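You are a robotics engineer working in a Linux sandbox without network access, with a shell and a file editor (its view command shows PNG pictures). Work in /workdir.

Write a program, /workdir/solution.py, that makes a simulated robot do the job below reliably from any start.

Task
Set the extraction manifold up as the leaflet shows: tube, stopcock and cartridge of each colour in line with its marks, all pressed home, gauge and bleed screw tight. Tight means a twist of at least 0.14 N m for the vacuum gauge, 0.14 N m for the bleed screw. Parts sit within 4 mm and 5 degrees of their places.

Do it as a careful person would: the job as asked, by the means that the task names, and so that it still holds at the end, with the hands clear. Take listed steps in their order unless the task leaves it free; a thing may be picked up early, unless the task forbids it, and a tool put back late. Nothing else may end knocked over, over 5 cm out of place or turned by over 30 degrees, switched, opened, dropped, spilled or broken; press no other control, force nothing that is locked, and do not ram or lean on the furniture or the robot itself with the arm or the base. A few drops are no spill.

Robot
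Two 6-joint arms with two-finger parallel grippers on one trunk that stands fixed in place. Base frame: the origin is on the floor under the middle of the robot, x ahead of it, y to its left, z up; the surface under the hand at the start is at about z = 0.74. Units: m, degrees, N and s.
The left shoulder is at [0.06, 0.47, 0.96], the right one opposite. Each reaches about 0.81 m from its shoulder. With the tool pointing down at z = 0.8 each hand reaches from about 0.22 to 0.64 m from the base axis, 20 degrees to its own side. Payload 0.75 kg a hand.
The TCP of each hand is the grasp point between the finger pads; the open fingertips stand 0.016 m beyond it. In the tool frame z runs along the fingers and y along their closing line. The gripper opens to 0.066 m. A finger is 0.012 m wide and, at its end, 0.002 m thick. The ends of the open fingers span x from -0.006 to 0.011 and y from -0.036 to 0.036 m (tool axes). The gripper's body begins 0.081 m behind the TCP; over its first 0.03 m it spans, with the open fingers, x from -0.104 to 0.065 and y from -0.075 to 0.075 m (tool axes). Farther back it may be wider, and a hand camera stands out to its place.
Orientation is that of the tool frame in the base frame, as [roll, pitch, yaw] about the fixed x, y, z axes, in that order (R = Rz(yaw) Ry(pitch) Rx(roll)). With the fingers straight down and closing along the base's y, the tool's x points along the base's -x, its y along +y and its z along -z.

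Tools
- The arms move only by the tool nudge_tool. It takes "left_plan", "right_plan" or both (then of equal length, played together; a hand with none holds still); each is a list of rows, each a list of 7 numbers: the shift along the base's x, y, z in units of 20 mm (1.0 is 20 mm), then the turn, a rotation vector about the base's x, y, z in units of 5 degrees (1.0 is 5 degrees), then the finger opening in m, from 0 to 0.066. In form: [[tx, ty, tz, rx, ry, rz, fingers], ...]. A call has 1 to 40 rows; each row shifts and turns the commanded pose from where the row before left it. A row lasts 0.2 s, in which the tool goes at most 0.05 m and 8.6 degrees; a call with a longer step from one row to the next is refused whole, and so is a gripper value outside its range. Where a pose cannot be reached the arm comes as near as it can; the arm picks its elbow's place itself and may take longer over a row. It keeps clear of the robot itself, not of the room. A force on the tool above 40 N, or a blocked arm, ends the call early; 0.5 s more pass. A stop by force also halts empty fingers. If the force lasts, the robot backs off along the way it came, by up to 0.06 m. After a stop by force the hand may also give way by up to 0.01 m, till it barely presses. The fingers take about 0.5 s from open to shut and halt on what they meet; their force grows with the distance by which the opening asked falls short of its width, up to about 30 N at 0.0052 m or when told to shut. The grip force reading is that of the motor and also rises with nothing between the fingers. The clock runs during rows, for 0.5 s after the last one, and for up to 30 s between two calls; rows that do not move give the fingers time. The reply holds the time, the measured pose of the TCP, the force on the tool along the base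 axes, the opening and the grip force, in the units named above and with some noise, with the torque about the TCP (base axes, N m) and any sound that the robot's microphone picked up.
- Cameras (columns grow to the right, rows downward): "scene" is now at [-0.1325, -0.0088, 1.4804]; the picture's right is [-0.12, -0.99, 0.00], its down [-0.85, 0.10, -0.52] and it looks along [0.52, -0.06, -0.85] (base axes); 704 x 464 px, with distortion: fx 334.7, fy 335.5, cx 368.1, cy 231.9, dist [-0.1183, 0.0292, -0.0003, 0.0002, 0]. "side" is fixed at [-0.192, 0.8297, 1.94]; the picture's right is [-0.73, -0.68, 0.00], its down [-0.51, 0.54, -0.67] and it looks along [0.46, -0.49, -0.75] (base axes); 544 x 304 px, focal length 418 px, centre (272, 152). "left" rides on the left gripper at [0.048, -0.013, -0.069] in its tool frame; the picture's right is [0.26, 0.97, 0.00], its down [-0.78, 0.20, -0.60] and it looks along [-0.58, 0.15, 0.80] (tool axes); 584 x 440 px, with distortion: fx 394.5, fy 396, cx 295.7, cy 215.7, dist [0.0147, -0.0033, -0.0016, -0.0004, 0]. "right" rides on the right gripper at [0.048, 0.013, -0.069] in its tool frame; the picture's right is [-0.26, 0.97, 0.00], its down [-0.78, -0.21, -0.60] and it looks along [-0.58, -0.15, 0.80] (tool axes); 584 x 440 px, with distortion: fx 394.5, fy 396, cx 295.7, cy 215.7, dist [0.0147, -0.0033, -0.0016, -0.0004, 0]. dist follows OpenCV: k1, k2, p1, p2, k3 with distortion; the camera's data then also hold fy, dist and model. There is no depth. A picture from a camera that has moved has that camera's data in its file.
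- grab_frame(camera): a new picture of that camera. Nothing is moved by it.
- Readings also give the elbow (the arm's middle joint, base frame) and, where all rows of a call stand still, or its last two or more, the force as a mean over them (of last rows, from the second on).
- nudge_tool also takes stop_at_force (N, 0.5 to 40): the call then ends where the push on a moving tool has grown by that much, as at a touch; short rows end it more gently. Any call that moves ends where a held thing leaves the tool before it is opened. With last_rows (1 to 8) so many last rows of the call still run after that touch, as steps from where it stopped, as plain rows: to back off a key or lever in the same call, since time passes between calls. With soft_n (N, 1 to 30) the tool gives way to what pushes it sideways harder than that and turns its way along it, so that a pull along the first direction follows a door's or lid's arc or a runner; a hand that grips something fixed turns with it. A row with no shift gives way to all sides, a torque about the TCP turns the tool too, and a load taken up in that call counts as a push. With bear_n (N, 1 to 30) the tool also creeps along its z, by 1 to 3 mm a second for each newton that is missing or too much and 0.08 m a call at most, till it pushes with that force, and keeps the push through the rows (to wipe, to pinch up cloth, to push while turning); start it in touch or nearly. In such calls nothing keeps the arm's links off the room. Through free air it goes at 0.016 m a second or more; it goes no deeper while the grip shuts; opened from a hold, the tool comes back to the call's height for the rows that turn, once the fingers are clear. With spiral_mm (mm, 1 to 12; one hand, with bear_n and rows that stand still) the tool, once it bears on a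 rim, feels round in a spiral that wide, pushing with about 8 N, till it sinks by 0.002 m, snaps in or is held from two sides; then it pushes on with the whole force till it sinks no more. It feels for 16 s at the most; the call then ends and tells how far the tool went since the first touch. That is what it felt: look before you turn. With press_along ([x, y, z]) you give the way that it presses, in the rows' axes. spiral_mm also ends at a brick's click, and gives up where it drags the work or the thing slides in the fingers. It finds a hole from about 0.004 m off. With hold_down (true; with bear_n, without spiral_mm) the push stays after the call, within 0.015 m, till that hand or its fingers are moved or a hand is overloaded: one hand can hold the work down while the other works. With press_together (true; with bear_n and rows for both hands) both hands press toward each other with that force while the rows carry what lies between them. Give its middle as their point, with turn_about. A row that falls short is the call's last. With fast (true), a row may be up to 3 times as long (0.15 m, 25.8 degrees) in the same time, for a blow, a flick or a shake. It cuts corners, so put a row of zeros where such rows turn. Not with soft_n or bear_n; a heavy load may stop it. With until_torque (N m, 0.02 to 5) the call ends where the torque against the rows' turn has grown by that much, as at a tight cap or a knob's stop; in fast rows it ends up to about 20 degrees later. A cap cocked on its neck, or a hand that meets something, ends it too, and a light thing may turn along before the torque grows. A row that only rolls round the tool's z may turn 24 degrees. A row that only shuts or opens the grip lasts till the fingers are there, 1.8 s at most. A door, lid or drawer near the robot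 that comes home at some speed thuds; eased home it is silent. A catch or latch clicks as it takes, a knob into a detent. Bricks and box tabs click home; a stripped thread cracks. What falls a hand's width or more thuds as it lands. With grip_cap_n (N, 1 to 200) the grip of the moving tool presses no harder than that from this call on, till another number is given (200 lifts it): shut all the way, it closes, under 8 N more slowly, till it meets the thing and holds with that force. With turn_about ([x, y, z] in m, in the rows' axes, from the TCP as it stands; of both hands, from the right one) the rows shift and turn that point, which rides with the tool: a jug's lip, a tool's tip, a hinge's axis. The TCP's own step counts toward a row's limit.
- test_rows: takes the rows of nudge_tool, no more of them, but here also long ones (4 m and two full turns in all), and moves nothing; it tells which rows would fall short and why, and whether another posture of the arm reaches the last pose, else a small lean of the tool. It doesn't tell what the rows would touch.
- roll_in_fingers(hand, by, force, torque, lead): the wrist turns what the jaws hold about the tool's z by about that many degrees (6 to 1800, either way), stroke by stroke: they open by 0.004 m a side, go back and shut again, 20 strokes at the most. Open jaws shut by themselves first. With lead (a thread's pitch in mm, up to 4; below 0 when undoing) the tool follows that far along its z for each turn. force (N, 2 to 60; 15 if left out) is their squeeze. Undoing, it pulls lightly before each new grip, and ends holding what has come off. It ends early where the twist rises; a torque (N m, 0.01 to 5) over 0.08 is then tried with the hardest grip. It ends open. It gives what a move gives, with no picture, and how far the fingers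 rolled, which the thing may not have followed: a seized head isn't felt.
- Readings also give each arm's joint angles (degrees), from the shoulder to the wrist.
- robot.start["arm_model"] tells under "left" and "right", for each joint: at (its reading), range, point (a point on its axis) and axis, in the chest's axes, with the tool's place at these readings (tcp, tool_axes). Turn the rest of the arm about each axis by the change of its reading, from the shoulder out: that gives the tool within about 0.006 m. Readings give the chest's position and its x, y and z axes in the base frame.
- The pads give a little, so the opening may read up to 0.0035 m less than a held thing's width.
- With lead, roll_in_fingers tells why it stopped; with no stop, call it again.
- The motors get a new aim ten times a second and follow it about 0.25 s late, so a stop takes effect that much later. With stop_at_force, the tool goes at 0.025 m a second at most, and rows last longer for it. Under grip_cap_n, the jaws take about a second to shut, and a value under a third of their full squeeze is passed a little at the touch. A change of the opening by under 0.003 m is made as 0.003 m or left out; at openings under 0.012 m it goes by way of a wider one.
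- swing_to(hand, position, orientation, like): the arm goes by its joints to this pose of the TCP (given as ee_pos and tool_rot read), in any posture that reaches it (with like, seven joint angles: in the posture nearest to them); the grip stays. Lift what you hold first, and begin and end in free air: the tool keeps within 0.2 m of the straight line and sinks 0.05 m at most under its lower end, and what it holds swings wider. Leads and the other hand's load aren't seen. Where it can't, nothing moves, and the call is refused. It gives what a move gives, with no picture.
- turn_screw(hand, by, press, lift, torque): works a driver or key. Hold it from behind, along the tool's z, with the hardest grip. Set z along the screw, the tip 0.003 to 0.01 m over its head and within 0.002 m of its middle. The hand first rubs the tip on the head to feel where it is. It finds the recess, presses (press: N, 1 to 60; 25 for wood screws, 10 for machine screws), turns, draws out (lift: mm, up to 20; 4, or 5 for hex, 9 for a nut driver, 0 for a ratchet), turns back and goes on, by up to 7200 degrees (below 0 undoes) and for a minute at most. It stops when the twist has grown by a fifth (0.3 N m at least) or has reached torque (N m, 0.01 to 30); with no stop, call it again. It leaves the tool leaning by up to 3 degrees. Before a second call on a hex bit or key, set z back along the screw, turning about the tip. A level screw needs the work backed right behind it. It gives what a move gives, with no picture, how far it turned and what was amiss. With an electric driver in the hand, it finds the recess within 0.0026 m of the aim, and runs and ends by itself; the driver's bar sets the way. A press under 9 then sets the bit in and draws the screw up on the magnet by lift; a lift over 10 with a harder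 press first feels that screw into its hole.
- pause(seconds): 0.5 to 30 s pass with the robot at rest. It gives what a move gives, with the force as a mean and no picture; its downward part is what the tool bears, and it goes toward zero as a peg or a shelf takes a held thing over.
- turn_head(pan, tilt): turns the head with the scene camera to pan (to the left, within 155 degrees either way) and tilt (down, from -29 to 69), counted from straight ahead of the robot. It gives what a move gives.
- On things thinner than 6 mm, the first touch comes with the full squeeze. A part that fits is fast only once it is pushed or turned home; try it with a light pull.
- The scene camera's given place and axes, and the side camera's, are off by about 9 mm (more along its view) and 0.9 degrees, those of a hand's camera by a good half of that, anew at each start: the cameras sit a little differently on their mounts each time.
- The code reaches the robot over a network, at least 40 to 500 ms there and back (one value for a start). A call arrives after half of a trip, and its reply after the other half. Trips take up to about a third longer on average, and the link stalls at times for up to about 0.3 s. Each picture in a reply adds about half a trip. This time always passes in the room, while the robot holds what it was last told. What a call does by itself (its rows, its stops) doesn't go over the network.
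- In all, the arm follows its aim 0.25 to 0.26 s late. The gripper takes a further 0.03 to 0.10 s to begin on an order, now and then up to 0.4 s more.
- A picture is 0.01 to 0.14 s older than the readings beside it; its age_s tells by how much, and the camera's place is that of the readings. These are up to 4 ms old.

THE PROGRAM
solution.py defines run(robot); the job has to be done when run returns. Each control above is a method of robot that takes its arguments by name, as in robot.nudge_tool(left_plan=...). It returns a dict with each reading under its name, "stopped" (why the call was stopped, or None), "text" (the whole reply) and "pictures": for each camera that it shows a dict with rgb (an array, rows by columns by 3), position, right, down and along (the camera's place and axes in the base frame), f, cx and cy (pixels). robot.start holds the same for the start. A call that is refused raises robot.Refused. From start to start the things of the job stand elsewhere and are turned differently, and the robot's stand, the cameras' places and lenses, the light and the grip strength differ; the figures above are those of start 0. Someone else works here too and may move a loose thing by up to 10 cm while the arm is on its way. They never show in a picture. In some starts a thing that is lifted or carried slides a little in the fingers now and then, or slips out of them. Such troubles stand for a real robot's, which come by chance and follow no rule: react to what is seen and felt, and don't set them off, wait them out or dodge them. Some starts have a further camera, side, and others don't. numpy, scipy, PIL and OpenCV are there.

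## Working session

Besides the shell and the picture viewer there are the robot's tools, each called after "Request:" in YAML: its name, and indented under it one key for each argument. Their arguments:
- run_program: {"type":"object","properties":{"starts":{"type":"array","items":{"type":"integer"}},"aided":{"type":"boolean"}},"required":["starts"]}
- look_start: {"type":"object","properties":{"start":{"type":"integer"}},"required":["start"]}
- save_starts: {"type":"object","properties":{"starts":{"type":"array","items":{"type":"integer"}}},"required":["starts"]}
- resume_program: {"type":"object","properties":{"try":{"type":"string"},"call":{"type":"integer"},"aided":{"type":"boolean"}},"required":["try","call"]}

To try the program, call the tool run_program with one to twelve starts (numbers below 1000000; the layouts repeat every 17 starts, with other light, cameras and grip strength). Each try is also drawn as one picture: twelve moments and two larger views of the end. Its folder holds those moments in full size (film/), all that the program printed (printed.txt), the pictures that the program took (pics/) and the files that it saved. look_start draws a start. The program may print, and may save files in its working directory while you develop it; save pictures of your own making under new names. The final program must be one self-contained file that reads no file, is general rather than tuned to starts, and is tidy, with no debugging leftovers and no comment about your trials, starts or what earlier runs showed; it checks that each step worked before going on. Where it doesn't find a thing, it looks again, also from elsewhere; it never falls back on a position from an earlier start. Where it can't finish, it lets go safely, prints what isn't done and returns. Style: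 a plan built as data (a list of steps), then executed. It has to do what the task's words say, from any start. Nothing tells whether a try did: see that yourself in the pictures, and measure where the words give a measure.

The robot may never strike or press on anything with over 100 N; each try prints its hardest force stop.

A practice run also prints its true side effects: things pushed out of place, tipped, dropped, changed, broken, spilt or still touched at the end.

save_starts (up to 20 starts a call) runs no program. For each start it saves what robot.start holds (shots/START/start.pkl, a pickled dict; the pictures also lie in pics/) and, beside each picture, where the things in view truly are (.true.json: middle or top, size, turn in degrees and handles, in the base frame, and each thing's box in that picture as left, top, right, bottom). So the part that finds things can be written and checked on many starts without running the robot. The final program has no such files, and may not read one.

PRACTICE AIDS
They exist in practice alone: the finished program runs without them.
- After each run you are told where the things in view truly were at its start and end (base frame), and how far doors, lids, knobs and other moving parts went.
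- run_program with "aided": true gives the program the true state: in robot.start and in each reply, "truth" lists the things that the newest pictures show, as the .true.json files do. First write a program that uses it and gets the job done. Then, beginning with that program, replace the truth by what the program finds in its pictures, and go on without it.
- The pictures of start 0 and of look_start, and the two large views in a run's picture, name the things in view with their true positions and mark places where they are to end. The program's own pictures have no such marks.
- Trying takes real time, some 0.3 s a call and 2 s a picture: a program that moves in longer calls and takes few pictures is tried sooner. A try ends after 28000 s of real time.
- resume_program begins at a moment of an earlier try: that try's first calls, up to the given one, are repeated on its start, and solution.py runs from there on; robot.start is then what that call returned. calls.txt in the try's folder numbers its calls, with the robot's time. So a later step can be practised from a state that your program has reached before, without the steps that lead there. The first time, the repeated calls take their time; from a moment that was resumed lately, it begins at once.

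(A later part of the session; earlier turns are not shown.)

```bash
cd /workdir/dev; cat p7_hand.py p8_racks.py
```

```text
# ----------------------------------------------------------------------------------------------
# The hands: arms that see
# ----------------------------------------------------------------------------------------------

STRETCH, MOVED = 0.975, 15 * MM
PAD = np.array([2, 0, 6]) * MM
# Slack of a fit (mm, degrees) and its searches (pixels): before the arm's errors are known, at the first
# look after a long way, and at a look soon after another.
ROUGH_LOOK = {"slack": (12, 12, 6, 2, 2, 4), "searches": (48, 16, 6, 4)}
FIRST_LOOK = {"slack": (8, 8, 2, 0.5, 0.5, 3), "searches": (32, 10, 6, 4)}
NEXT_LOOK = {"slack": (1.5, 1.5, 1.2, 0.3, 0.3, 0.5), "searches": (14, 6, 4)}
Load = namedtuple("Load", "model grip taken")


def hand_points(opening):
    """Points all over the fingers, the camera and the front of the gripper, in the tool's axes."""
    points = []
    for z in np.arange(16, -61, -5.0):
        half, thick = min(5 + 0.28 * (16 - z), 17.6) + 10 * (z < -32), min(1.7 + 0.436 * (16 - z), 26)
        middle = max(3.5 - 0.078 * (16 - z), 0)
        points += [(middle + x, side * (opening / MM / 2 + y), z)
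                   for side in (1, -1) for x in (-half, 0, half) for y in (0.1 * (16 - z), thick)]
    points += [(x, y, z) for x, z in ((32, -82), (48, -69), (66, -56), (78, -74)) for y in np.arange(-36, 37, 9)]
    points += [(x, y, -81) for x in np.linspace(-104, 65, 9) for y in np.linspace(-75, 75, 9)]
    return np.array(points) * MM


def stretch_cost(stretch):
    return sum(weight * np.maximum(excess, 0) ** 2
               for weight, excess in ((30, stretch - 0.9), (300, stretch - 0.945), (10, 0.42 - stretch)))


def sound(fit):
    """Whether a fit is borne out all round, or else mostly, with the thing just where it was expected."""
    if fit.support > 0.6 and np.linalg.norm(fit.change[:3]) < (6 if fit.support > 0.75 else 2) * MM:
        return fit.weakest > 0.1 and fit.doubt < 3 * MM
    return fit.support > 0.45 and fit.weakest > 0.25 and fit.doubt < 2.5 * MM


class Hand(Arm):
    """An arm with a camera, which keeps the map up to date."""

    def __init__(self, robot, side, bench):
        super().__init__(robot, side)
        self.bench = bench
        self.load = None
        self.mount, self.bench_colour, self.mount_support = None, None, 0.0
        self.calibrate(robot.start["pictures"][side])

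    def calibrate(self, data):
        """Learns from a picture of the open fingers how the camera really sits on the hand."""
        picture = Picture(data)
        picture.frame = inverse(self.tool) @ picture.frame
        fit = Fit(picture, fingers(WIDEST), [], np.eye(4), (8, 8, 8, 0.7, 0.7, 0.7), searches=(64, 24, 8, 4))
        if fit.support >= self.mount_support:
            self.mount, self.bench_colour = inverse(fit.frame) @ picture.frame, picture.bench
            self.mount_support = fit.support

    def stretch(self, targets):
        return self.linkage.stretch(np.asarray(targets))

    def distance(self, thing):
        return np.linalg.norm(thing.frame[:3, 3] - self.linkage.shoulder)

    def bearing(self, place):
        """The heading from the shoulder to a place."""
        x, y = place[:2] - self.linkage.shoulder[:2]
        return np.degrees(np.arctan2(y, x))

    # Seeing

    def grab(self):
        reply = self.robot.grab_frame(camera=self.side)
        self.listen(reply)
        return reply["pictures"][self.side]

    def picture(self):
        return Picture(self.grab(), self.tool @ self.mount, self.bench_colour)

    def scene(self, without):
        """What the camera may see besides one model."""
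        scene = [(fingers(self.width), self.tool)]
        scene += [(t.model, t.frame) for t in self.bench.things if np.linalg.norm((t.frame - self.tool)[:3, 3]) < 0.55]
        if self.load:
            scene.append((self.load.model, self.tool @ self.load.grip))
        return [(model, frame) for model, frame in scene if model is not without]

    def find(self, picture, thing, focus=(0, 0, 0), manner=FIRST_LOOK, others=()):
        """The fit of a thing at its place on the map or else some way from it, if there is a sound one."""
        others = self.scene(thing.model) + list(others)
        fit = Fit(picture, thing.model, others, thing.frame, pivot=focus, **manner)
        if not sound(fit):
            guesses = search_bench(picture, kinds_in(picture), thing.probes, thing.frame[:2, 3], (0.12, 0.12),
                                   yaw_of(thing.frame) + np.arange(-30, 31, 3), 3 * MM, base=thing.frame[2, 3])
            fits = [Fit(picture, thing.model, others, guess, pivot=focus, **dict(manner, searches=FIRST_LOOK["searches"]))
                    for _, guess in guesses]
            fit = max(fits, key=lambda f: sound(f) * f.support)
        return fit if sound(fit) else None

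    def settle(self, thing, seen, focus=(0, 0, 0)):
        """Moves a thing on the map to where it is seen, and tells how far that is. Its height is known,
        and corrects the hand's."""
        level = pose(apply(seen, focus)) @ planar(0, 0, yaw_of(seen)) @ pose(-np.array(focus))
        self.correct(self.offsets, self.shift + UP * (thing.frame - level)[2, 3])
        distance = np.linalg.norm((apply(level, focus) - apply(thing.frame, focus))[:2])
        distance += 0.1 * abs(np.radians(wrap(yaw_of(level) - yaw_of(thing.frame))))
        thing.move_to(level)
        return distance

    def glance(self, thing, focus):
        """Follows the load in the hand, and a thing if it shows well where the map has it. Returns the fit."""
        picture = self.picture()
        if self.load:
            self.regard_load(picture)
        fit = Fit(picture, thing.model, self.scene(thing.model), thing.frame, pivot=focus, **NEXT_LOOK)
        if sound(fit):
            self.settle(thing, fit.frame, focus)
            picture.frame = self.tool @ self.mount
        return fit

    def look(self, thing, focus=(0, 0, 0), first=False):
        """Places the thing anew on the map, and the load in the hand, from one picture."""
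        if first:
            picture = self.picture()
            if self.load:
                self.regard_load(picture)
        else:
            fit = self.glance(thing, focus)
            if sound(fit) or fit.matches.count < 100:
                return
            picture = fit.matches.picture
        fit = self.find(picture, thing, focus)
        if not fit:
            raise Lost(thing)
        if self.settle(thing, fit.frame, focus) > MOVED:
            raise Moved(f"the {thing.name} has moved")

    def regard_load(self, picture):
        """Sees how the load sits now; it can slide and turn in the plane of the pads, and roll between them."""
        model, grip, taken = self.load
        pads, axes = apply(inverse(taken), PAD), planar(0, 0, heading_of(inverse(taken)))[:3, :3]
        fits = []
        for slack, searches in (((2, 1.2, 2, 1.2, 3, 6), (16, 6, 4)), ((5, 1.2, 8, 1.2, 10, 10), (56, 16, 6, 4))):
            fits.append(Fit(picture, model, self.scene(model), self.tool @ taken, slack, pads, searches, axes))
            if fits[-1].weakest > 0.4:
                break
        fit = fits[-1] if fits[-1].support > fits[0].support + 0.1 else fits[0]
        if fit.support > 0.35:
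            was = grip  #D
            grip = inverse(self.tool) @ fit.frame
            if np.linalg.norm((apply(grip, pads) - apply(was, pads))) > 2.5 * MM or lean_of(inverse(was) @ grip) > 3.5: log('SLIDE', _who(), fmt(inverse(was @ pose(pads)) @ grip @ pose(pads)), 's%.2f' % fit.support)  #D
            self.load = Load(model, grip, taken if fit is fits[0] else grip)
        return fit

    def view(self, place, heading, tilt, distance):
        """A pose from which the place shows just beyond the gap between the fingertips."""
        ray = unit(np.array([20, 0, 16]) * MM - self.mount[:3, 3])
        return self.within_reach(tool_pose(place, heading, tilt) @ pose(-self.mount[:3, 3] - distance * ray))

    # Moving

    def within_reach(self, target):
        """The target, drawn toward the shoulder as far as need be."""
        while self.stretch(target) > STRETCH:
            target = pose(unit((self.linkage.shoulder - target[:3, 3]) * (1, 1, 0)) * 5 * MM) @ target
        return target

    def strain(self, target):
        """What it costs the arm to be at the target; infinite if it cannot."""
        joints, stretch = self.linkage.joints(target), self.stretch(target)
        low, high = self.linkage.limits.T
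        if stretch > STRETCH + 0.01 or joints[4] < np.radians(10) or min(*(joints - low), *(high - joints)) < np.radians(8):
            return np.inf
        return stretch_cost(stretch) + 0.03 * joints[5] ** 2 + 0.3 * ramp(np.degrees(joints[4]), 28, 10) ** 2

    def clearance(self, tools, points, without=()):
        """How near the points, given in the tool's axes, come to the bench or to a thing on it."""
        points = np.vstack([apply(tool, points) for tool in tools])
        least = points[:, 2].min() - BENCH
        for thing in self.bench.things:
            if thing not in without:
                local = apply(inverse(thing.frame), points)
                corners = thing.bulk.corners
                near = ((local > corners.min(0) - least) & (local < corners.max(0) + least)).all(1)
                least = min(least, thing.bulk.gap(local[near]).min(initial=least))
        return least

    @property
    def points(self):
        """Points all over the hand and its load."""
        carried = [apply(self.load.grip, self.load.model.edges(UP)[0][::4])] if self.load else []
        return np.vstack([hand_points(self.opening), *carried])

    def vantage(self, hover, place):
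        """The camera looks forward past the fingertips, so it sees a place below from some way back.
        Returns such a pose, and one over the hover pose that it can go straight on to."""
        points, backward = self.points, apply(planar(0, 0, heading_of(hover)), (-1, 0, 0))
        for height in np.arange(0, 0.09, 0.01):
            over = lift(height) @ hover
            for back in np.arange(0.01, 0.13, 0.01):
                view = pose(back * backward) @ over
                x, _, z = apply(inverse(view), place) - self.mount[:3, 3]
                if -x > 0.42 * z:
                    break
            if self.clearance(self.linkage.between(over, view, 10 * MM), points) > 8 * MM:
                break
        return self.within_reach(view), self.within_reach(over)

    def travel(self, target, within=4 * MM):
        """Goes to the target, rising as far as it takes to pass over everything on the way."""
        start, points = self.tool, self.points
        lowest = max(start[2, 3], target[2, 3])
        for height in np.arange(lowest, max(BENCH + 0.4, lowest + MM), 0.015):
            first, last = [lift(height - end[2, 3]) @ end for end in (start, target)]
            route = [self.within_reach(p) for p in [first] + self.linkage.between(first, last, 20 * MM)]
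            if self.clearance(route, points) > 18 * MM:
                break
        self.go(*route, target, within=within, step=40 * MM)

    @property
    def parking(self):
        x, y, _ = self.linkage.shoulder
        return tool_pose((x + 0.24, y, BENCH + 0.29), 0)

    @property
    def parked(self):
        return self.miss(self.parking) < 30 * MM

    def park(self):
        if not self.parked:
            self.travel(self.parking, within=25 * MM)
# ----------------------------------------------------------------------------------------------
# The survey: what the racks hold, and how far the arms are off their readings
# ----------------------------------------------------------------------------------------------

ARM_DOUBT = np.r_[np.radians([0.8, 0.3, 0.3, 3.0, 2.0, 2.5]), np.array([4, 4, 3]) * MM]
# How far the scene camera's map may be off as a whole, and each thing on it (x, y, yaw).
MAP_DOUBT, PLACE_DOUBT = np.array([14 * MM, 12 * MM, 0.7]), np.array([7 * MM, 7 * MM, 2.5])
# From where a rack is looked at, one try after the other: swing, tilt, distance, and how far it is searched for.
RACK_VIEWS = ((0, 25, 0.25, 0.03), (0, 20, 0.27, 0.04), (20, 15, 0.27, 0.04), (-20, 30, 0.25, 0.06))
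Sighting = namedtuple("Sighting", "hand readings thing in_tool")


def shown(picture, kinds, frame, points, kind):
    """For each row of points of a thing (mm), how much of it looks like a kind of surface."""
    pixels = picture.project(apply(frame, np.array(points) * MM))
    return (picture.sample(pixels, kinds[kind]) * picture.shows(pixels)).mean(1)


def read_rack(picture, kinds, others, kind, rough, reach):
    """Takes the rack for one of this kind; returns how well that holds, the rack and its fit."""
    rack = make_rack(kind)
    frame = search_bench(picture, kinds, rack.probes, rough[:2, 3], (reach, reach),
                         yaw_of(rough) + np.arange(-10, 11, 2), 2 * MM, 1)[0][1]
    slots, certainty = (np.arange(5) - 2) * RACK_PITCH, 1.0
    for _ in range(2):
        if kind != "screw":
            band = [[(x + dx, 0, RACKS[kind][3] + BANDS[kind] + dz) for dx in (-3, 0, 3) for dz in (-5, -2, 2, 5)]
                    for x in slots]
            evidence = np.array([shown(picture, kinds, frame, band, colour) for colour in COLOURS]).T
            order = linear_sum_assignment(-evidence)[1]
            rack, certainty = make_rack(kind, [COLOURS[k] for k in order]), evidence[range(5), order].min()
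        fit = Fit(picture, rack.model, others, frame, **ROUGH_LOOK)
        frame = fit.frame
    if kind == "stopcock":
        handles = [[(x, -13, z) for z in (20, 23, 26)] for x in slots]
        certainty = min(certainty, shown(picture, kinds, frame, handles, "vivid").mean())
    return sound(fit) * (certainty > 0.3) * fit.support, rack, fit


class Survey:
    """Finds the errors of both arms and the places of things that best fit all sightings of those things."""

    def __init__(self, bench, hands):
        self.bench, self.hands, self.sightings, self.kinds = bench, hands, [], set(RACKS)
        self.rough = {thing: thing.frame for thing in bench.things}

    def read(self, hand, rack):
        """Learns from close by what a rack holds."""
        place, middle = rack.frame[:3, 3], UP * 0.6 * rack.model.corners[:, 2].max()
        facing = hand.bearing(place) + wrap(2 * (yaw_of(rack.frame) + 90 - hand.bearing(place))) / 2
        guesses = [(kind, angle) for kind in self.kinds for angle in (0, 180)[:1 + (kind in ("stopcock", "screw"))]]
        for swing, tilt, distance, reach in RACK_VIEWS:
            hand.travel(hand.view(place + middle, facing + swing, tilt, distance), within=10 * MM)
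            picture = hand.picture()
            kinds, others = kinds_in(picture), hand.scene(rack.model)
            (score, read, fit), kind, angle = max(
                ((read_rack(picture, kinds, others, kind, rack.frame @ planar(0, 0, angle), reach), kind, angle)
                 for kind, angle in guesses), key=lambda found: (found[0][0], found[0][2].support))
            log('READ', rack.name, kind, '%.2f' % score, fmt(inverse(rack.frame @ planar(0, 0, angle)) @ fit.frame))  #D
            if score > 0.72:
                self.kinds.remove(kind)
                read.frame, self.rough[read] = rack.frame @ planar(0, 0, angle), self.rough.pop(rack) @ planar(0, 0, angle)
                self.bench.racks[self.bench.racks.index(rack)] = read
                return self.record(hand, read, fit.frame)
            place = fit.frame[:3, 3] if fit.support > 0.6 else rack.frame[:3, 3]
        raise Trouble(f"the {rack.name} cannot be made out")

    def record(self, hand, thing, seen):
        if np.linalg.norm((seen - thing.frame)[:2, 3]) > (35 if self.sightings else 60) * MM:
            self.sightings = [sighting for sighting in self.sightings if sighting.thing is not thing]
            self.rough[thing] = planar(*seen[:2, 3], yaw_of(seen), BENCH) @ inverse(thing.frame) @ self.rough[thing]
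        self.sightings.append(Sighting(hand, hand.joints - hand.offsets, thing, inverse(hand.tool) @ seen))
        best = least_squares(self._misfit, np.zeros(21 + 3 * len(self.rough)), loss="soft_l1", f_scale=3)
        errors, frames = self._unpack(best.x)
        for other, error in errors.items():
            other.correct(error[:6], error[6:])
        for other, frame in frames.items():
            other.frame = frame
        log('CAL', hand.side, thing.name, np.degrees(hand.offsets).round(2), (hand.shift * 1e3).round(1), 'map', best.x[18:21].round(1), 'own', best.x[21:].reshape(-1, 3)[list(frames).index(thing)].round(1), 'res', best.fun[-6:].round(1), 'rms %.2f' % best.fun[len(best.x):].std())  #D

    def _unpack(self, unknowns):
        whole, changes = planar(*unknowns[18:21] * MAP_DOUBT), unknowns[21:].reshape(-1, 3) * PLACE_DOUBT
        return (dict(zip(self.hands, unknowns[:18].reshape(2, 9) * ARM_DOUBT)),
                {thing: whole @ frame @ planar(*change) for (thing, frame), change in zip(self.rough.items(), changes)})

    def _misfit(self, unknowns):
        errors, frames = self._unpack(unknowns)
        misfits = [unknowns]
        for hand, readings, thing, in_tool in self.sightings:
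            tool = pose(errors[hand][6:] - hand.shift) @ hand.linkage.tool(readings + errors[hand][:6])
            off = inverse(frames[thing]) @ tool @ in_tool
            misfits += [off[:3, 3] / MM, 3 * np.degrees(turn_vector(off[:3, :3]))]
        return np.concatenate(misfits)

    def circle(self, hand, thing):
        """Sights one thing from several sides."""
        for swing, tilt in ((-80, 20), (-35, 0), (35, 35), (80, 15)):
            place = thing.frame[:3, 3] + UP * 0.04
            view = hand.view(place, hand.bearing(place) + swing, tilt, 0.24)
            if np.isfinite(hand.strain(view)) and hand.clearance([view], hand_points(WIDEST)) > 0.04:
                hand.travel(view, within=15 * MM)
                fit = hand.find(hand.picture(), thing, manner=ROUGH_LOOK)
                if fit and fit.support > 0.6:
                    self.record(hand, thing, fit.frame)
```

```bash
cd /workdir/dev; cat p9_plan.py
```

```text
# ----------------------------------------------------------------------------------------------
# Choosing grasps, and where the tank should stand
# ----------------------------------------------------------------------------------------------

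# How high a thing is taken, how wide it is there and how far the fingers open for it (mm); from which
# sides (None if it is round) and with what tilts; how high over its seat it meets the mouth (mm).
Handling = namedtuple("Handling", "height width opening headings tilts entry")
HANDLING = {
    "carrier": Handling(54, 38, 56, (0, 180), (0, 8, 16, 24, -8, -16, -24), 89),
    "tube": Handling(67, 16, 25, None, (0, 8, 16, 24), 48),
    "lid": Handling(51, 26, 44, (0, 180), (0, 10, 20, 30, -10, -20, -30), 27),
    "gauge": Handling(30, 40, 54, None, (0, 10, 20, 30, 40, 48), 1.5),
    "bleed screw": Handling(26, 25.4, 40, None, (0, 10, 20, 30, 40, 48), 1.5),
    "stopcock": Handling(29, 12, 23, (90, 78, 102, 65, 115, -90, -65, -115), (0, 10, 20, 28, 35, 42), 8),
    "cartridge": Handling(58, 15.6, 26, None, (0, 10, 20, 28, 35, 42, 49, 56), 8),
}
HOVER = 30 * MM
# How much further than usual the pads go past a stopcock's axis, to keep off its handle.
OFF_HANDLE = 2.5 * MM
# Where the open tank may be taken by a wall: x, y, heading, the most tilt, and what a metre of way costs there.
Wall = namedtuple("Wall", "x y heading tilt price")
LONG_WALLS = [Wall(x * way, y, 90 - 90 * way, 40 if x == -100 else 28, 1 + abs(x) / 25)
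              for x in (-100, -55, 0, 55, 100) for y in (-36, 36) for way in (1, -1)]
END_WALLS = [Wall(x, 0, heading, 40, 7) for x in (-137, 137) for heading in (90, -90)]
# The tank as it is when each kind of part is fetched: boxes of some length, width and height (mm).
CLOSED_TANK = (300, 78, 112), (272, 36, 146)
TANK_BULK = {"tube": [(280, 78, TANK_RIM)], "gauge": CLOSED_TANK[:1], "bleed screw": CLOSED_TANK, "stopcock": CLOSED_TANK,
             "cartridge": (*CLOSED_TANK, (156, 20, 211))}
WALL_HEIGHT, REGRASP = 88, 0.3
# What a plan costs, whether it takes the tank the other way round, and its first move, if it has one.
Move = namedtuple("Move", "cost turned hand wall frames")


def held_at(point, heading, tilt):
    """The tool's pose when its pads hold the point (mm)."""
    return tool_pose(np.array(point) * MM, heading, tilt) @ pose(-PAD)


def grips_for(kind):
    """The tool's poses in a thing's axes, each with a cost for being awkward."""
    handling = HANDLING[kind]
    for heading in handling.headings or (0,):
        for tilt in handling.tilts:
            grip, awkward = held_at((0, 0, handling.height), heading, tilt), 0.15 * (tilt / 40) ** 2 + 0.05 * (tilt < 0)
            awkward += ramp(tilt, 35, 60) ** 2
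            if kind == "stopcock":
                awkward += abs(wrap(heading - 90)) / 1000
                if heading > 0:
                    grip = pose(apply(planar(0, 0, heading), (OFF_HANDLE, 0, 0))) @ grip
            yield grip, awkward


class Stands:
    """Places and directions that a thing may have on the bench, as arrays that broadcast."""

    def __init__(self, x, y, yaw, limit=STRETCH):
        self.x, self.y, self.yaw, self.limit = x, y, yaw, limit

    @classmethod
    def at(cls, frame):
        return cls(*frame[:2, 3], yaw_of(frame))

    def place(self, point):
        cos, sin = np.cos(np.radians(self.yaw)), np.sin(np.radians(self.yaw))
        return self.x + cos * point[0] - sin * point[1], self.y + sin * point[0] + cos * point[1]

    def strain(self, hand, seat, grip, is_round=False, most_roll=150):
        """What it costs the hand to hold a thing at that seat of each stand; infinite if it cannot."""
        wrist = grip @ pose(-UP * hand.linkage.hand)
        x, y, z = hand.linkage.shoulder
        xs, ys = self.place((seat if is_round else seat @ wrist)[:3, 3])
        away = np.hypot(xs - x, ys - y) + is_round * wrist[0, 3]
        stretch = np.hypot(away, BENCH + (seat @ wrist)[2, 3] - z) / (hand.linkage.upper + hand.linkage.fore)
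        roll = 0 if is_round else wrap(np.degrees(np.arctan2(ys - y, xs - x)) - self.yaw - heading_of(seat @ grip))
        return np.where((stretch < self.limit) & (np.abs(roll) < most_roll), stretch_cost(stretch), np.inf)

    def apart(self, tool, points, size):
        """How far a hand's points are from a box (mm) at each stand, at least."""
        points, half, gap = apply(tool, points), np.array(size) * MM / 2, -np.inf
        points = points[points[:, 2] < BENCH + 2 * half[2] + 8 * MM]
        for angle in (self.yaw, self.yaw + 90, heading_of(tool), heading_of(tool) + 90):
            cos, sin, skew = np.cos(np.radians(angle)), np.sin(np.radians(angle)), np.radians(angle - self.yaw)
            along = np.multiply.outer(cos, points[:, 0]) + np.multiply.outer(sin, points[:, 1])
            middle, spread = cos * self.x + sin * self.y, half[0] * np.abs(np.cos(skew)) + half[1] * np.abs(np.sin(skew))
            gap = np.maximum(gap, np.maximum(along.min(-1) - middle, middle - along.max(-1)) - spread)
        return gap

    def room(self, free):
        """How far the tank at each stand is from the nearest place on the map that is not free."""
        distances = cv2.distanceTransform(np.pad(free, 1), cv2.DIST_L2, 5)[1:-1, 1:-1]
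        distances = (distances - cv2.distanceTransform(1 - free, cv2.DIST_L2, 5)) * MAP_CELL
        least = np.inf
        for point in product(np.linspace(-0.14, 0.14, 13), (-0.039, 0, 0.039)):
            cells = [np.rint((v - corner) / MAP_CELL).astype(int).clip(0, count - 1)
                     for v, corner, count in zip(self.place(point), MAP_CENTRE - MAP_REACH, free.shape)]
            least = np.minimum(least, distances[cells[0], cells[1]])
        return least


def footprints(things, margin=0.0):
    """The cells of the map that the things stand on."""
    covered = np.zeros(np.rint(2 * MAP_REACH / MAP_CELL).astype(int), np.uint8)
    for thing in things:
        cells = (apply(thing.frame, thing.outline(margin))[:, :2] - MAP_CENTRE + MAP_REACH) / MAP_CELL
        cv2.fillConvexPoly(covered, np.rint(cells[:, ::-1] * 16).astype(np.int32), 1, shift=4)
    return covered


def free_spot(bench, hand, grip):
    """A place at the side of the bench where a hand can set the carrier or the lid down."""
    xs, ys = np.arange(0.2, 0.62, 0.02), np.sign(hand.linkage.shoulder[1]) * np.arange(0.1, 0.66, 0.02)
    yaws = np.arange(0, 360, 15)
    stands = Stands(xs[:, None], ys, yaws[:, None, None], STRETCH - 0.04)
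    room = stands.room(bench.ground & ~footprints(bench.things))
    inner = np.minimum(*[np.abs(stands.place((x, 0))[1]) for x in (-0.15, 0.15)])
    costs = stands.strain(hand, lift(0.04), grip, most_roll=100) + np.where(room > 0.025, 0.1 * np.abs(ys), np.inf)
    costs = costs + 0.3 * ramp(room, 0.07, 0.025) ** 2 + ramp(inner, 0.24, 0)
    if not np.isfinite(costs.min()):
        raise Trouble("there is no free place on the bench")
    k, i, j = np.unravel_index(costs.argmin(), costs.shape)
    return planar(xs[i], ys[j], yaws[k], BENCH)


class Errand(namedtuple("Errand", "kind source part target seat")):
    """A thing or a part of one (then source is its rack) that goes to a seat, given in the target's axes."""

    @property
    def name(self):
        return f"{self.part.colour} {self.kind}" if self.kind in BANDS else self.kind

    @property
    def start(self):
        """Where it is, in its source's axes."""
        return self.source.seat(self.part) if self.part else np.eye(4)

    @property
    def entry(self):
        """How high over its seat it meets the mouth."""
        return self.target.size[2] * MM - self.seat[2, 3] if self.target.is_rack else HANDLING[self.kind].entry * MM

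    def effort(self, hands, stands):
        """What the errand costs, at best, with the tank at each stand."""
        handling, best = HANDLING[self.kind], np.inf
        is_round, over = handling.headings is None, lift(self.entry + HOVER + STACKING[self.target.name]) @ self.seat
        start, points = self.source.frame @ self.start, hand_points(handling.opening * MM)
        for hand, (grip, awkward) in product(hands, grips_for(self.kind)):
            fetch = np.inf
            for swing in (-90, -45, 0, 45, 90) if is_round else (0,):
                tool = (planar(*start[:2, 3], hand.bearing(start[:3, 3]) + swing, start[2, 3]) if is_round else start) @ grip
                cost = max(hand.strain(tool), hand.strain(lift(0.04) @ tool))
                if np.isfinite(cost):
                    for size in TANK_BULK.get(self.kind, ()):
                        cost = cost + 2 * ramp(stands.apart(tool, points, size), 0.02, -0.03) ** 2
                    fetch = np.minimum(fetch, cost)
            if np.isfinite(fetch).any():
                best = np.minimum(best, fetch + awkward + stands.strain(hand, over, grip, is_round))
        if self.part in (GAUGE, BLEED):
            upright = held_at((0, 0, handling.height), 0, 0)
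            best = best + np.minimum(*[2 * stands.strain(hand, over, upright, True) for hand in hands])
        return best


class Stations:
    """Plans the moves of the open tank, on a grid of stands that has its present one in it."""

    def __init__(self, bench, hands):
        self.bench, self.hands, self.efforts = bench, hands, {}
        (x, y), yaw = bench.tank.frame[:2, 3], yaw_of(bench.tank.frame)
        xs, ys = [v + 0.02 * np.arange(min(round((low - v) / 0.02), 0), max(round((high - v) / 0.02), 0) + 1)
                  for v, low, high in ((x, 0.26, 0.62), (y, -0.24, 0.24))]
        self.shape = (36, len(xs), len(ys))
        self.here = [np.ravel_multi_index((k, np.abs(xs - x).argmin(), np.abs(ys - y).argmin()), self.shape)
                     for k in (0, 18)]
        limit = np.full(self.shape, STRETCH - 0.02)
        limit.flat[self.here] = STRETCH
        self.stands = Stands(xs[:, None], ys, yaw + 10.0 * np.arange(36)[:, None, None], limit)

    def frame(self, index):
        k, i, j = np.unravel_index(index, self.shape)
        return planar(self.stands.x[i, 0], self.stands.y[j], self.stands.yaw[k, 0, 0], BENCH)

    def next_move(self, phases, aside=None):
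        """The first move of the best plan for phases, which are lists of errands, with one thing out of the way."""
        bench, costs = self.bench, 0.0
        for index in reversed(range(len(phases))):
            gone = [aside] + [errand.source for phase in phases[:index] for errand in phase if not errand.part]
            obstacles = [t for t in bench.things if t not in bench.tank.stack + gone]
            room = self.stands.room(bench.ground & ~footprints(obstacles) | footprints([bench.tank]))
            empty = bench.carrier not in bench.tank.stack + gone[1:]
            costs = costs + 0.3 * ramp(room, 0.02, -0.01) ** 2 + self._cost(phases[index])
            costs, leads, holds = self._spread(costs, room, LONG_WALLS + END_WALLS * empty)
        here = min(self.here[:1 + empty], key=lambda node: costs.flat[node])
        log('COST %.2f' % costs.flat[here])  #D
        node, count, frames = leads[here], costs.size, []
        hand, wall = holds[node // count - 1] if node >= count else (None, None)
        while node >= count:
            frames.append(self.frame(node % count))
            node = leads[node]
        return Move(costs.flat[here], here != self.here[0], hand, wall, frames)

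    def _cost(self, errands):
        """The cost of a phase at each stand, by the hardest errand of each kind."""
        for errand in errands:
            if errand.name not in self.efforts:
                self.efforts[errand.name] = np.broadcast_to(errand.effort(self.hands, self.stands), self.shape)
        return sum(np.max([self.efforts[errand.name] for errand in errands if errand.kind == kind], 0)
                   for kind in {errand.kind for errand in errands})

    def _spread(self, goal_costs, room, walls):
        """The least cost from each stand on, by way of holds on the tank's walls and the moves they allow.
        Nodes are the stands, first with no hold and then with each; leads gives the next node on the way."""
        count, cells = goal_costs.size, np.arange(goal_costs.size).reshape(self.shape)
        toll = np.where(room > -0.015, 1 + 60 * ramp(room, 0.025, -0.015) ** 3, np.inf)
        holds, edges = [], []
        for hand, wall in product(self.hands, walls):
            grip = held_at((wall.x, wall.y, WALL_HEIGHT + 15), wall.heading, wall.tilt)
            strain = self.stands.strain(hand, np.eye(4), grip, most_roll=115)
            rate = (toll * (wall.price + 3 * strain)).ravel()
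            holds.append((hand, wall))
            first, able = len(holds) * count, np.flatnonzero(np.isfinite(rate))
            edges += [(able + first, able, REGRASP + strain.flat[able]), (able, able + first, np.full(len(able), 1e-6))]
            for step in ((1, 0, 0), (0, 1, 0), (0, 0, 1), (0, 1, 1), (0, 1, -1)):
                others = np.roll(np.pad(cells, ((0, 0), (1, 1), (1, 1)), constant_values=-1), step, (0, 1, 2))
                others = others[:, 1:-1, 1:-1].ravel()[able]
                joined = (others >= 0) & np.isfinite(rate[others])
                ends = able[joined], others[joined]
                weights = 0.01 * np.linalg.norm(step) * (rate[ends[0]] + rate[ends[1]])
                edges += [(ends[0] + first, ends[1] + first, weights), (ends[1] + first, ends[0] + first, weights)]
        goal, goals = (len(holds) + 1) * count, np.flatnonzero(np.isfinite(goal_costs))
        edges.append((np.full(len(goals), goal), goals, goal_costs.flat[goals] + 1e-6))
        sources, targets, weights = map(np.concatenate, zip(*edges))
        costs, leads = dijkstra(csr_matrix((weights, (sources, targets)), (goal + 1, goal + 1)), indices=goal,
                                return_predecessors=True)
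        return costs[:count].reshape(self.shape), np.where(leads == goal, -1, leads), holds


def errands_for(bench):
    """For each kind of thing, the errands that are still to be done."""
    errands = {kind: [] for kind in HANDLING}
    for thing in (bench.carrier, bench.lid):
        if thing not in bench.tank.stack:
            errands[thing.name].append(Errand(thing.name, thing, None, bench.tank, lift(STACKING[thing.name])))
    for rack in bench.racks:
        for part in rack.holds:
            target, z = bench.carrier if part.kind == "tube" else bench.lid, SEATS[part.kind]
            x = (COLOURS.index(part.colour) - 2) * PORT_PITCH if part.kind in BANDS else THREAD_X * (1 - 2 * (part == GAUGE))
            errands[part.kind].append(Errand(part.kind, rack, part, target, pose((x * MM, 0, z * MM))))
    return errands
```

```bash
cd /workdir/dev; cat p10_fitter.py
```

```text
# ----------------------------------------------------------------------------------------------
# Fetching and fitting
# ----------------------------------------------------------------------------------------------

# One way to do an errand: the thing's pose in its source's and its target's axes, and the tool's in its own.
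Choice = namedtuple("Choice", "cost hand errand start seat grip")
# The forces (N) tried on a push fit: while it is held, and then with the fingertips on its top.
HELD_PRESSES, TOP_PRESSES = (10, 16, 21, 26), (22, 27, 32)
# How deep (mm) it must have entered before each of the former, and after the last.
DEPTHS = (0.7, 0.7, 2.5, 3, 3)
# Where a part is set down in search of its hole, one try after the other (mm ahead and to the left).
PECKS = ((0, 0), (-1.2, 0), (0, 1.2), (0, -1.2), (1.2, 0), (-1.8, 1.8), (-1.8, -1.8), (-2.8, 0))
# The twist (N m, beyond the wrist's friction) that ends a stroke, that is aimed at, and that will do.
SNUG, TIGHT, TIGHT_ENOUGH = 0.15, 0.24, 0.17
# The camera looks forward past the fingertips, so it sees more of what is below from a little way back.
STEP_BACK = pose((20 * MM, 0, -5 * MM))


class Fitter(Hand):
    """A hand that takes things from their places and fits them."""

    choice, tried = None, ()

    def send(self, aims, **options):
        stopped = super().send(aims, **options)
        if self.load and not self.opening and not self.holds(HANDLING[self.choice.errand.kind].width):
            raise Dropped(f"the {self.choice.errand.name} has slipped out of the fingers")
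        return stopped

    def best_turn(self, errand, thing, place, grip, rise):
        """What it costs to hold the errand's thing at a place on another, and that place turned as is best."""
        handling, points = HANDLING[errand.kind], hand_points(HANDLING[errand.kind].opening * MM)
        best = (np.inf, place)
        for angle in (0,) if handling.headings else range(0, 360, 15):
            turned = place @ planar(0, 0, angle)
            tool = thing.frame @ turned @ grip
            cost = max(self.strain(tool), self.strain(lift(rise) @ tool))
            if cost < best[0] and errand.part:
                gaps = np.array([self.clearance([lift(height) @ tool], points) for height in (0, 0.012, 0.025, 0.04)])
                cost += 0.5 * (ramp(gaps, 6 * MM, -2 * MM) ** 2).sum()
            best = min(best, (cost, turned), key=lambda option: option[0])
        return best

    def best_seat(self, errand, grip):
        return self.best_turn(errand, errand.target, errand.seat, grip, errand.entry + HOVER / 2)

    def choose(self, errand):
        """The best way for this hand to do an errand."""
        choices, start = [], errand.start
        with errand.source.lacking(errand.part):
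            for grip, awkward in grips_for(errand.kind):
                awkward += 0.08 * sum(np.allclose(grip, c.grip) for c in self.tried if c.errand.name == errand.name)
                fetch, turned = self.best_turn(errand, errand.source, start, grip, 0.04)
                fit, seat = self.best_seat(errand, grip)
                choices.append(Choice(awkward + fetch + fit, self, errand, turned, seat, grip))
        return min(choices, key=lambda choice: choice.cost)

    def approach(self, thing, goal, focus, heights, point):
        """Comes down toward the pose goal() by the given heights over it, with a look at the thing from each."""
        def vantage():
            return self.vantage(lift(heights[0]) @ goal(), apply(thing.frame, focus))

        self.travel(vantage()[0])
        self.look(thing, focus, first=True)
        self.line_up(thing, lambda: lift(heights[1]) @ goal(), focus, point, 4 * MM, vantage()[1])
        self.line_up(thing, lambda: lift(heights[2]) @ goal(), focus, point, 1.3 * MM)

    def line_up(self, thing, goal, focus, point, within, *way):
        """Moves and looks by turns until a point of the tool is where the pose goal() puts it."""
        for attempt in range(5):
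            self.go(*way[attempt:], goal(), within=within, step=10 * MM, point=point)
            self.look(thing, focus)
            if self.miss(goal(), point) < within * (1 + 0.3 * attempt):
                return
            if self.resting and attempt:
                break
        raise Trouble(f"the {self.side} hand does not get into line with the {thing.name}")

    def holds(self, width):
        return abs(self.width + 1.5 * MM - width * MM) < 3 * MM

    def close_on(self, name, width):
        opening = self.opening
        self.grip(0)
        if not self.holds(width):
            self.grip(opening)
            raise Trouble(f"the {name} is not between the fingers")

    def rise(self, height=0.05):
        self.go(self.within_reach(lift(height) @ self.tool), step=10 * MM, within=12 * MM)

    def lower(self, target):
        """Goes gently down to a pose that something may keep it from."""
        self.glide(target, step=5 * MM, free=False)

    def let_go(self, opening, height=0.05):
        self.grip(opening)
        self.load = self.choice = None
        self.rise(height)

    def fetch(self, choice):
        errand, source, handling = choice.errand, choice.errand.source, HANDLING[choice.errand.kind]
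        focus = apply(choice.start @ choice.grip, PAD)
        self.opening, self.tried = handling.opening * MM, (*self.tried, choice)
        self.approach(source, lambda: source.frame @ choice.start @ choice.grip, focus, (0.065, 0.035, 0), PAD)
        grip = inverse(self.tool) @ source.frame @ choice.start
        self.close_on(errand.name, handling.width)
        if errand.part:
            model = Model(part_solids(errand.part))
            del source.holds[errand.part]
        else:
            model, source.frame = source.model, None
        self.load, self.choice = Load(model, grip, grip), choice
        self.rise()
        self.regard_load(self.picture())

    def set_down(self):
        """Sets the carrier or the lid in the hand down at the side of the bench."""
        thing = self.choice.errand.source
        frame = free_spot(self.bench, self, inverse(self.load.grip))
        log('SPOT', fmt(frame))  #D
        self.travel(lift(0.025) @ frame @ inverse(self.load.grip))
        self.regard_load(self.picture())
        self.lower(lift(-3 * MM) @ frame @ inverse(self.load.grip))
        self.ease()
        thing.frame = frame
        self.let_go(HANDLING[thing.name].opening * MM)
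        self.inspect(thing)

    def put_back(self):
        """Gets rid of the load: a part goes back into its rack."""
        errand, start = self.choice.errand, self.choice.start
        if not errand.part:
            return self.set_down()
        self.choice = self.choice._replace(errand=errand._replace(target=errand.source, seat=start))
        self.insert(errand.source, start)

    def load_over(self, frame):
        """How high the load is over the given pose."""
        self.regard_load(self.picture())
        log('load', fmt(inverse(frame) @ self.tool @ self.load.grip), 'slid', fmt(self.choice.grip @ self.load.grip))  #D
        return (self.tool @ self.load.grip - frame)[2, 3]

    def insert(self, target, seat):
        """Lowers the part in the hand into its hole, makes it fast there as its kind needs, and leaves it."""
        errand, shift = self.choice.errand, PECKS[0]
        enter = self.snap_in if errand.kind in BANDS else self.thread_in
        if errand.kind == "tube" or target.is_rack:
            enter = self.slide_in
        mouth, heights = seat[:3, 3] + UP * errand.entry, errand.entry + np.array([HOVER, 15 * MM, 4 * MM])

        def goal():
            tool = target.frame @ seat @ inverse(self.load.grip)
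            return pose(apply(planar(0, 0, heading_of(tool)), np.r_[shift, 0] * MM)) @ tool

        self.approach(target, goal, mouth, heights, self.load.grip[:3, 3])
        self.snapped = False
        for shift in PECKS:
            if shift != PECKS[0]:
                self.line_up(target, lambda: lift(heights[2]) @ goal(), mouth, self.load.grip[:3, 3], 1.3 * MM)
            log('over', shift, fmt(inverse(target.frame @ seat) @ self.tool @ self.load.grip)); rel(target.name, errand.name)  #D
            if enter(errand, seat, goal()):
                break
        else:
            raise Trouble(f"the {errand.name} does not go into its hole")
        rel(target.name, errand.name)  #D
        target.holds[errand.part] = tuple(seat[[0, 2], 3] / MM)
        self.let_go(HANDLING[errand.kind].opening * MM, 0.025)
        if self.check_part(target, errand.part) is None:
            self.travel(self.vantage(self.tool, apply(target.frame, mouth))[0])
            if self.check_part(target, errand.part) is None:
                del target.holds[errand.part]
                raise Dropped(f"the {errand.name} has not stayed in its place")
        rel(target.name, errand.name)  #D
        if enter == self.snap_in and not self.snapped:
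            self.press_top(target, errand.part)
        self.rise(0.025)

    def slide_in(self, errand, seat, goal):
        """Lowers a tube through its mouth and down to its seat; tells whether it got there."""
        for height, allowed in ((errand.entry - 12 * MM, errand.entry - 4 * MM), (-1.5 * MM, 4.5 * MM)):
            self.lower(lift(height) @ goal)
            if self.load_over(errand.target.frame @ seat) > allowed:
                self.lower(lift(errand.entry + 5 * MM) @ goal)
                return False
        self.ease()
        return True

    def snap_in(self, errand, seat, goal):
        """Sets a push fit on its hole; if it enters, presses it upright, harder and harder until it snaps home.
        Tells whether it has entered."""
        target = errand.target
        self.push(lift(errand.entry - 2 * MM) @ goal, 5)
        for force, depth in zip(HELD_PRESSES + (0,), DEPTHS):
            if self.snapped:
                break
            self.glance(target, seat[:3, 3] + UP * errand.entry)
            height = (self.tool @ self.load.grip - target.frame @ seat)[2, 3]
            log('load', fmt(inverse(target.frame @ seat) @ self.tool @ self.load.grip), 'slid', fmt(self.choice.grip @ self.load.grip)); rel(target.name, errand.name)  #D
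            if height > errand.entry - depth * MM and not self.tug(target, seat):
                return False
            if force:
                self.push(lift(height) @ target.frame @ seat @ inverse(self.load.grip), force)
                log('PUSH', force, self.snapped)  #D
        self.ease()
        return True

    def thread_in(self, errand, seat, goal):
        """Sets a screw on its hole and gives it a short turn; tells whether the thread has caught."""
        self.lower(lift(-3 * MM) @ goal)
        self.load_over(errand.target.frame @ seat)  #D
        axis = pose((errand.target.frame @ seat)[:3, 3])
        self.lower(axis @ planar(0, 0, -25) @ inverse(axis) @ lift(-3 * MM) @ goal)
        caught = self.tug(errand.target, seat)
        if caught:
            self.ease()
        return caught

    def tug(self, target, seat):
        """Pulls the part up out of its hole. If its target comes along instead, it sets both down again and
        returns True."""
        before = self.tool
        for height in (10 * MM, 15 * MM, 20 * MM):
            self.lower(lift(height) @ before)
            picture, risen = self.picture(), (self.tool - before)[2, 3]
            self.regard_load(picture)
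            fit = Fit(picture, target.model, self.scene(target.model), lift(risen / 2) @ target.frame,
                      (1, 1, 5, 1, 1.5, 0.5), seat[:3, 3], (24, 8, 4))
            log('TUG', 'risen %.1f lid %.1f' % (risen * 1e3, risen * 500 + fit.change[2] * 1e3), fmt(inverse(fit.frame @ seat) @ self.tool @ self.load.grip))  #D
            if risen / 2 + fit.change[2] > max(2 * MM, risen / 3):
                break
            if (self.tool @ self.load.grip - fit.frame @ seat)[2, 3] > self.choice.errand.entry + 2 * MM:
                return False
        self.push(before, 5)
        return True

    def press_top(self, lid, part):
        """Presses a push fit that stands in its hole home with the tips of the shut fingers."""
        top = apply(lid.seat(part), UP * Model(part_solids(part)).corners[:, 2].max())
        tilt = 180 - lean_of(self.tool)
        tips = np.array([3.5 + min(tilt, 5), 0, 16]) * MM
        rotation = self.tool[:3, :3]

        def goal():
            return pose(apply(lid.frame, top), rotation) @ pose(-tips)

        self.go(lift(0.015) @ goal(), step=10 * MM, within=4 * MM)
        self.grip(0)
        for force in TOP_PRESSES:
            self.line_up(lid, lambda: lift(5 * MM) @ goal(), top, tips, 1.3 * MM)
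            self.push(goal(), force)
            log('TOP', force, self.snapped, (self.tool - goal())[:3, 3].round(4) * 1e3)  #D
            if self.snapped:
                break
        self.rise(0.015)
        self.grip(HANDLING[part.kind].opening * MM)
        if not self.snapped:
            raise Trouble(f"the {part.colour} {part.kind} does not snap home")

    def check_part(self, thing, part):
        """How a part stands to its seat; None if it is not seen there."""
        seat = thing.seat(part)
        with thing.lacking(part):
            picture = self.glance(thing, seat[:3, 3]).matches.picture
            fit = Fit(picture, Model(part_solids(part)), self.scene(None), thing.frame @ seat, (1, 1, 4, 2, 2, 8),
                      searches=(24, 10, 6, 4))
        log('CHECK', part.kind, fmt(inverse(thing.frame @ seat) @ fit.frame), 's%.2f' % fit.support)  #D
        return inverse(thing.frame @ seat) @ fit.frame if fit.support > 0.35 else None

    def tighten(self, lid, part):
        """Turns a screw that stands in its thread, stroke by stroke, until it is tight."""
        handling, x = HANDLING[part.kind], lid.holds[part][0]
        heading = self.bearing(apply(lid.frame, (x * MM, 0, 0))) + 80 - yaw_of(lid.frame)
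        grip = tool_pose(UP * (handling.height + 5) * MM, heading)

        def goal():
            return lid.frame @ lid.seat(part) @ grip

        self.opening, frictions, nips = handling.opening * MM, [], 0
        self.approach(lid, goal, apply(lid.seat(part), UP * 0.03), (0.06, 0.03, 0), PAD)
        for _ in range(24):
            self.close_on(part.kind, handling.width)
            stopped, twist = self.roll(range(4, 161, 4), force=2, until_torque=SNUG)
            friction = np.median(frictions or [0.06])
            log('STROKE %.2f' % twist, 'z%.1f' % lid.holds[part][1], bool(stopped))  #D
            if stopped or twist > friction + SNUG:
                tight = self.nip(friction) > TIGHT_ENOUGH
            else:
                tight, frictions = False, frictions + [twist]
            self.grip(handling.opening * MM)
            self.go(goal(), within=2.5 * MM)
            off = self.check_part(lid, part)
            if off is not None:
                lid.holds[part] = (x, lid.holds[part][1] + 0.7 * off[2, 3] / MM)
            if tight and lid.holds[part][1] < THREAD_END + 2.5:
                lid.holds[part] = (x, THREAD_END)
                return self.rise()
            nips += tight
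            if nips > 2:
                break
            if self.miss(goal()) > 1.7 * MM:
                self.go(goal(), within=1.7 * MM)
        raise Trouble(f"the {part.kind} does not come tight in its seat")

    def nip(self, friction):
        """Turns on in small steps; returns the twist that the screw has taken."""
        twists = [self.roll([3] * 3)[1] - friction]
        while len(twists) < 9 and np.mean(twists[-2:]) < TIGHT or len(twists) < 2:
            twists.append(self.roll([3] * 3)[1] - friction)
        log('NIP', np.round(twists, 2), 'friction %.2f' % friction)  #D
        return np.mean(twists[-2:])

    def limb(self, tool):
        """Points along the gripper and the forearm."""
        body, wrist = apply(tool, [-UP * 0.09, -UP * self.linkage.hand])
        return np.vstack([np.linspace(body, wrist, 4), np.linspace(wrist, self.linkage.shoulder + UP * 0.25, 8)])

    def viewpoints(self, thing, height, distances, shunned=None):
        """Poses from which all of a thing shows, the best first; they keep away from the shunned points."""
        place, rated = thing.frame[:3, 3] + UP * height, []
        for swing, tilt, distance in product(range(-60, 61, 20), (30, 20, 10), distances):
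            heading = self.bearing(place) + swing
            view = self.view(place, heading, tilt, distance)
            cost = self.strain(view) + abs(swing) / 250 - tilt / 100 + distance
            cost += 0.4 * np.cos(np.radians(heading - yaw_of(thing.frame))) ** 2
            if shunned is not None and cdist(self.limb(view), shunned).min() < 0.25:
                continue
            if np.isfinite(cost):
                rated.append((cost, heading, view))
        while rated:
            _, heading, view = min(rated, key=lambda rating: rating[0])
            rated = [rating for rating in rated if abs(rating[1] - heading) > 1]
            yield view

    def seek(self, thing, manner=FIRST_LOOK):
        """Where a thing is, from a view of all of it."""
        if not self.load:
            self.opening = WIDEST
        for view in islice(self.viewpoints(thing, 0.04, (0.3, 0.34)), 3):
            self.travel(view, within=10 * MM)
            fit = self.find(self.picture(), thing, manner=manner)
            if fit:
                return fit.frame
        raise Lost(thing)

    def inspect(self, thing):
        self.settle(thing, self.seek(thing))

    def watch(self, holder, tank, earlier):
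        """From where it is, sees how the other hand's load stands to the tank, and places the tank on the
        map by that. Returns where it sees the tank, which it may have seen from here before, or None."""
        picture, (model, grip, _) = self.picture(), holder.load
        grasp, rim = fingers(holder.width), UP * TANK_RIM * MM
        load = Fit(picture, model, self.scene(None) + [(grasp, holder.tool)], holder.tool @ grip,
                   (5, 5, 5, 1.5, 1.5, 2), inverse(grip)[:3, 3], (20, 8, 4))
        if not sound(load):
            return None
        others = [(model, load.frame), (grasp, load.frame @ inverse(grip))]
        fit = earlier is not None and Fit(picture, tank.model, self.scene(tank.model) + others, earlier, pivot=rim, **NEXT_LOOK)
        if not (fit and sound(fit)):
            fit = self.find(picture, tank, rim, FIRST_LOOK, others)
        if fit: log('link', (load.change[:3] * 1e3).round(1), 'rel', fmt(inverse(fit.frame) @ load.frame)); rel('tank', holder.choice.errand.kind)  #D
        if fit and holder.settle(tank, holder.tool @ grip @ inverse(load.frame) @ fit.frame, rim) > MOVED:
            raise Moved("the tank has moved")
        return fit and fit.frame

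    def shift_tank(self, tank, wall, frames):
        """Takes the open tank by a wall and carries it, just off the bench, through the frames."""
        frames = [tank.frame] + frames[1:]
        grips = [held_at((wall.x, wall.y, WALL_HEIGHT), wall.heading, tilt) for tilt in np.linspace(0, wall.tilt, 5)]
        grip = min(grips, key=lambda grip: 0.1 * (1 + grip[2, 2]) / 0.25 + max(
            stretch_cost(self.stretch(lift(0.02) @ frame @ grip)) for frame in frames))
        self.opening = 26 * MM
        self.travel(self.within_reach(lift(0.06) @ tank.frame @ grip @ STEP_BACK))
        marker = tank.stack[-1]
        fit = Fit(self.picture(), marker.model, self.scene(marker.model), marker.frame, **FIRST_LOOK)
        if fit.support < 0.5 or self.settle(marker, fit.frame) > MOVED:
            raise Lost(marker)
        self.go(lift(0.025) @ tank.frame @ grip, step=10 * MM, within=3 * MM)
        self.go(tank.frame @ grip, step=10 * MM)
        self.close_on("tank's wall", 6.5)
        if self.glide(*[lift(0.02) @ frame @ grip for frame in frames], step=10 * MM, free=False):
            reached = self.tool @ inverse(grip)
            frames.append(planar(*reached[:2, 3], yaw_of(reached), BENCH))
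        self.lower(frames[-1] @ grip)
        self.ease()
        tank.move_to(self.tool @ inverse(grip))
        self.let_go(22 * MM)
        self.inspect(tank.stack[-1])
        log('goal', fmt(frames[-1]), 'tank', fmt(tank.frame)); truth('tank')  #D
```

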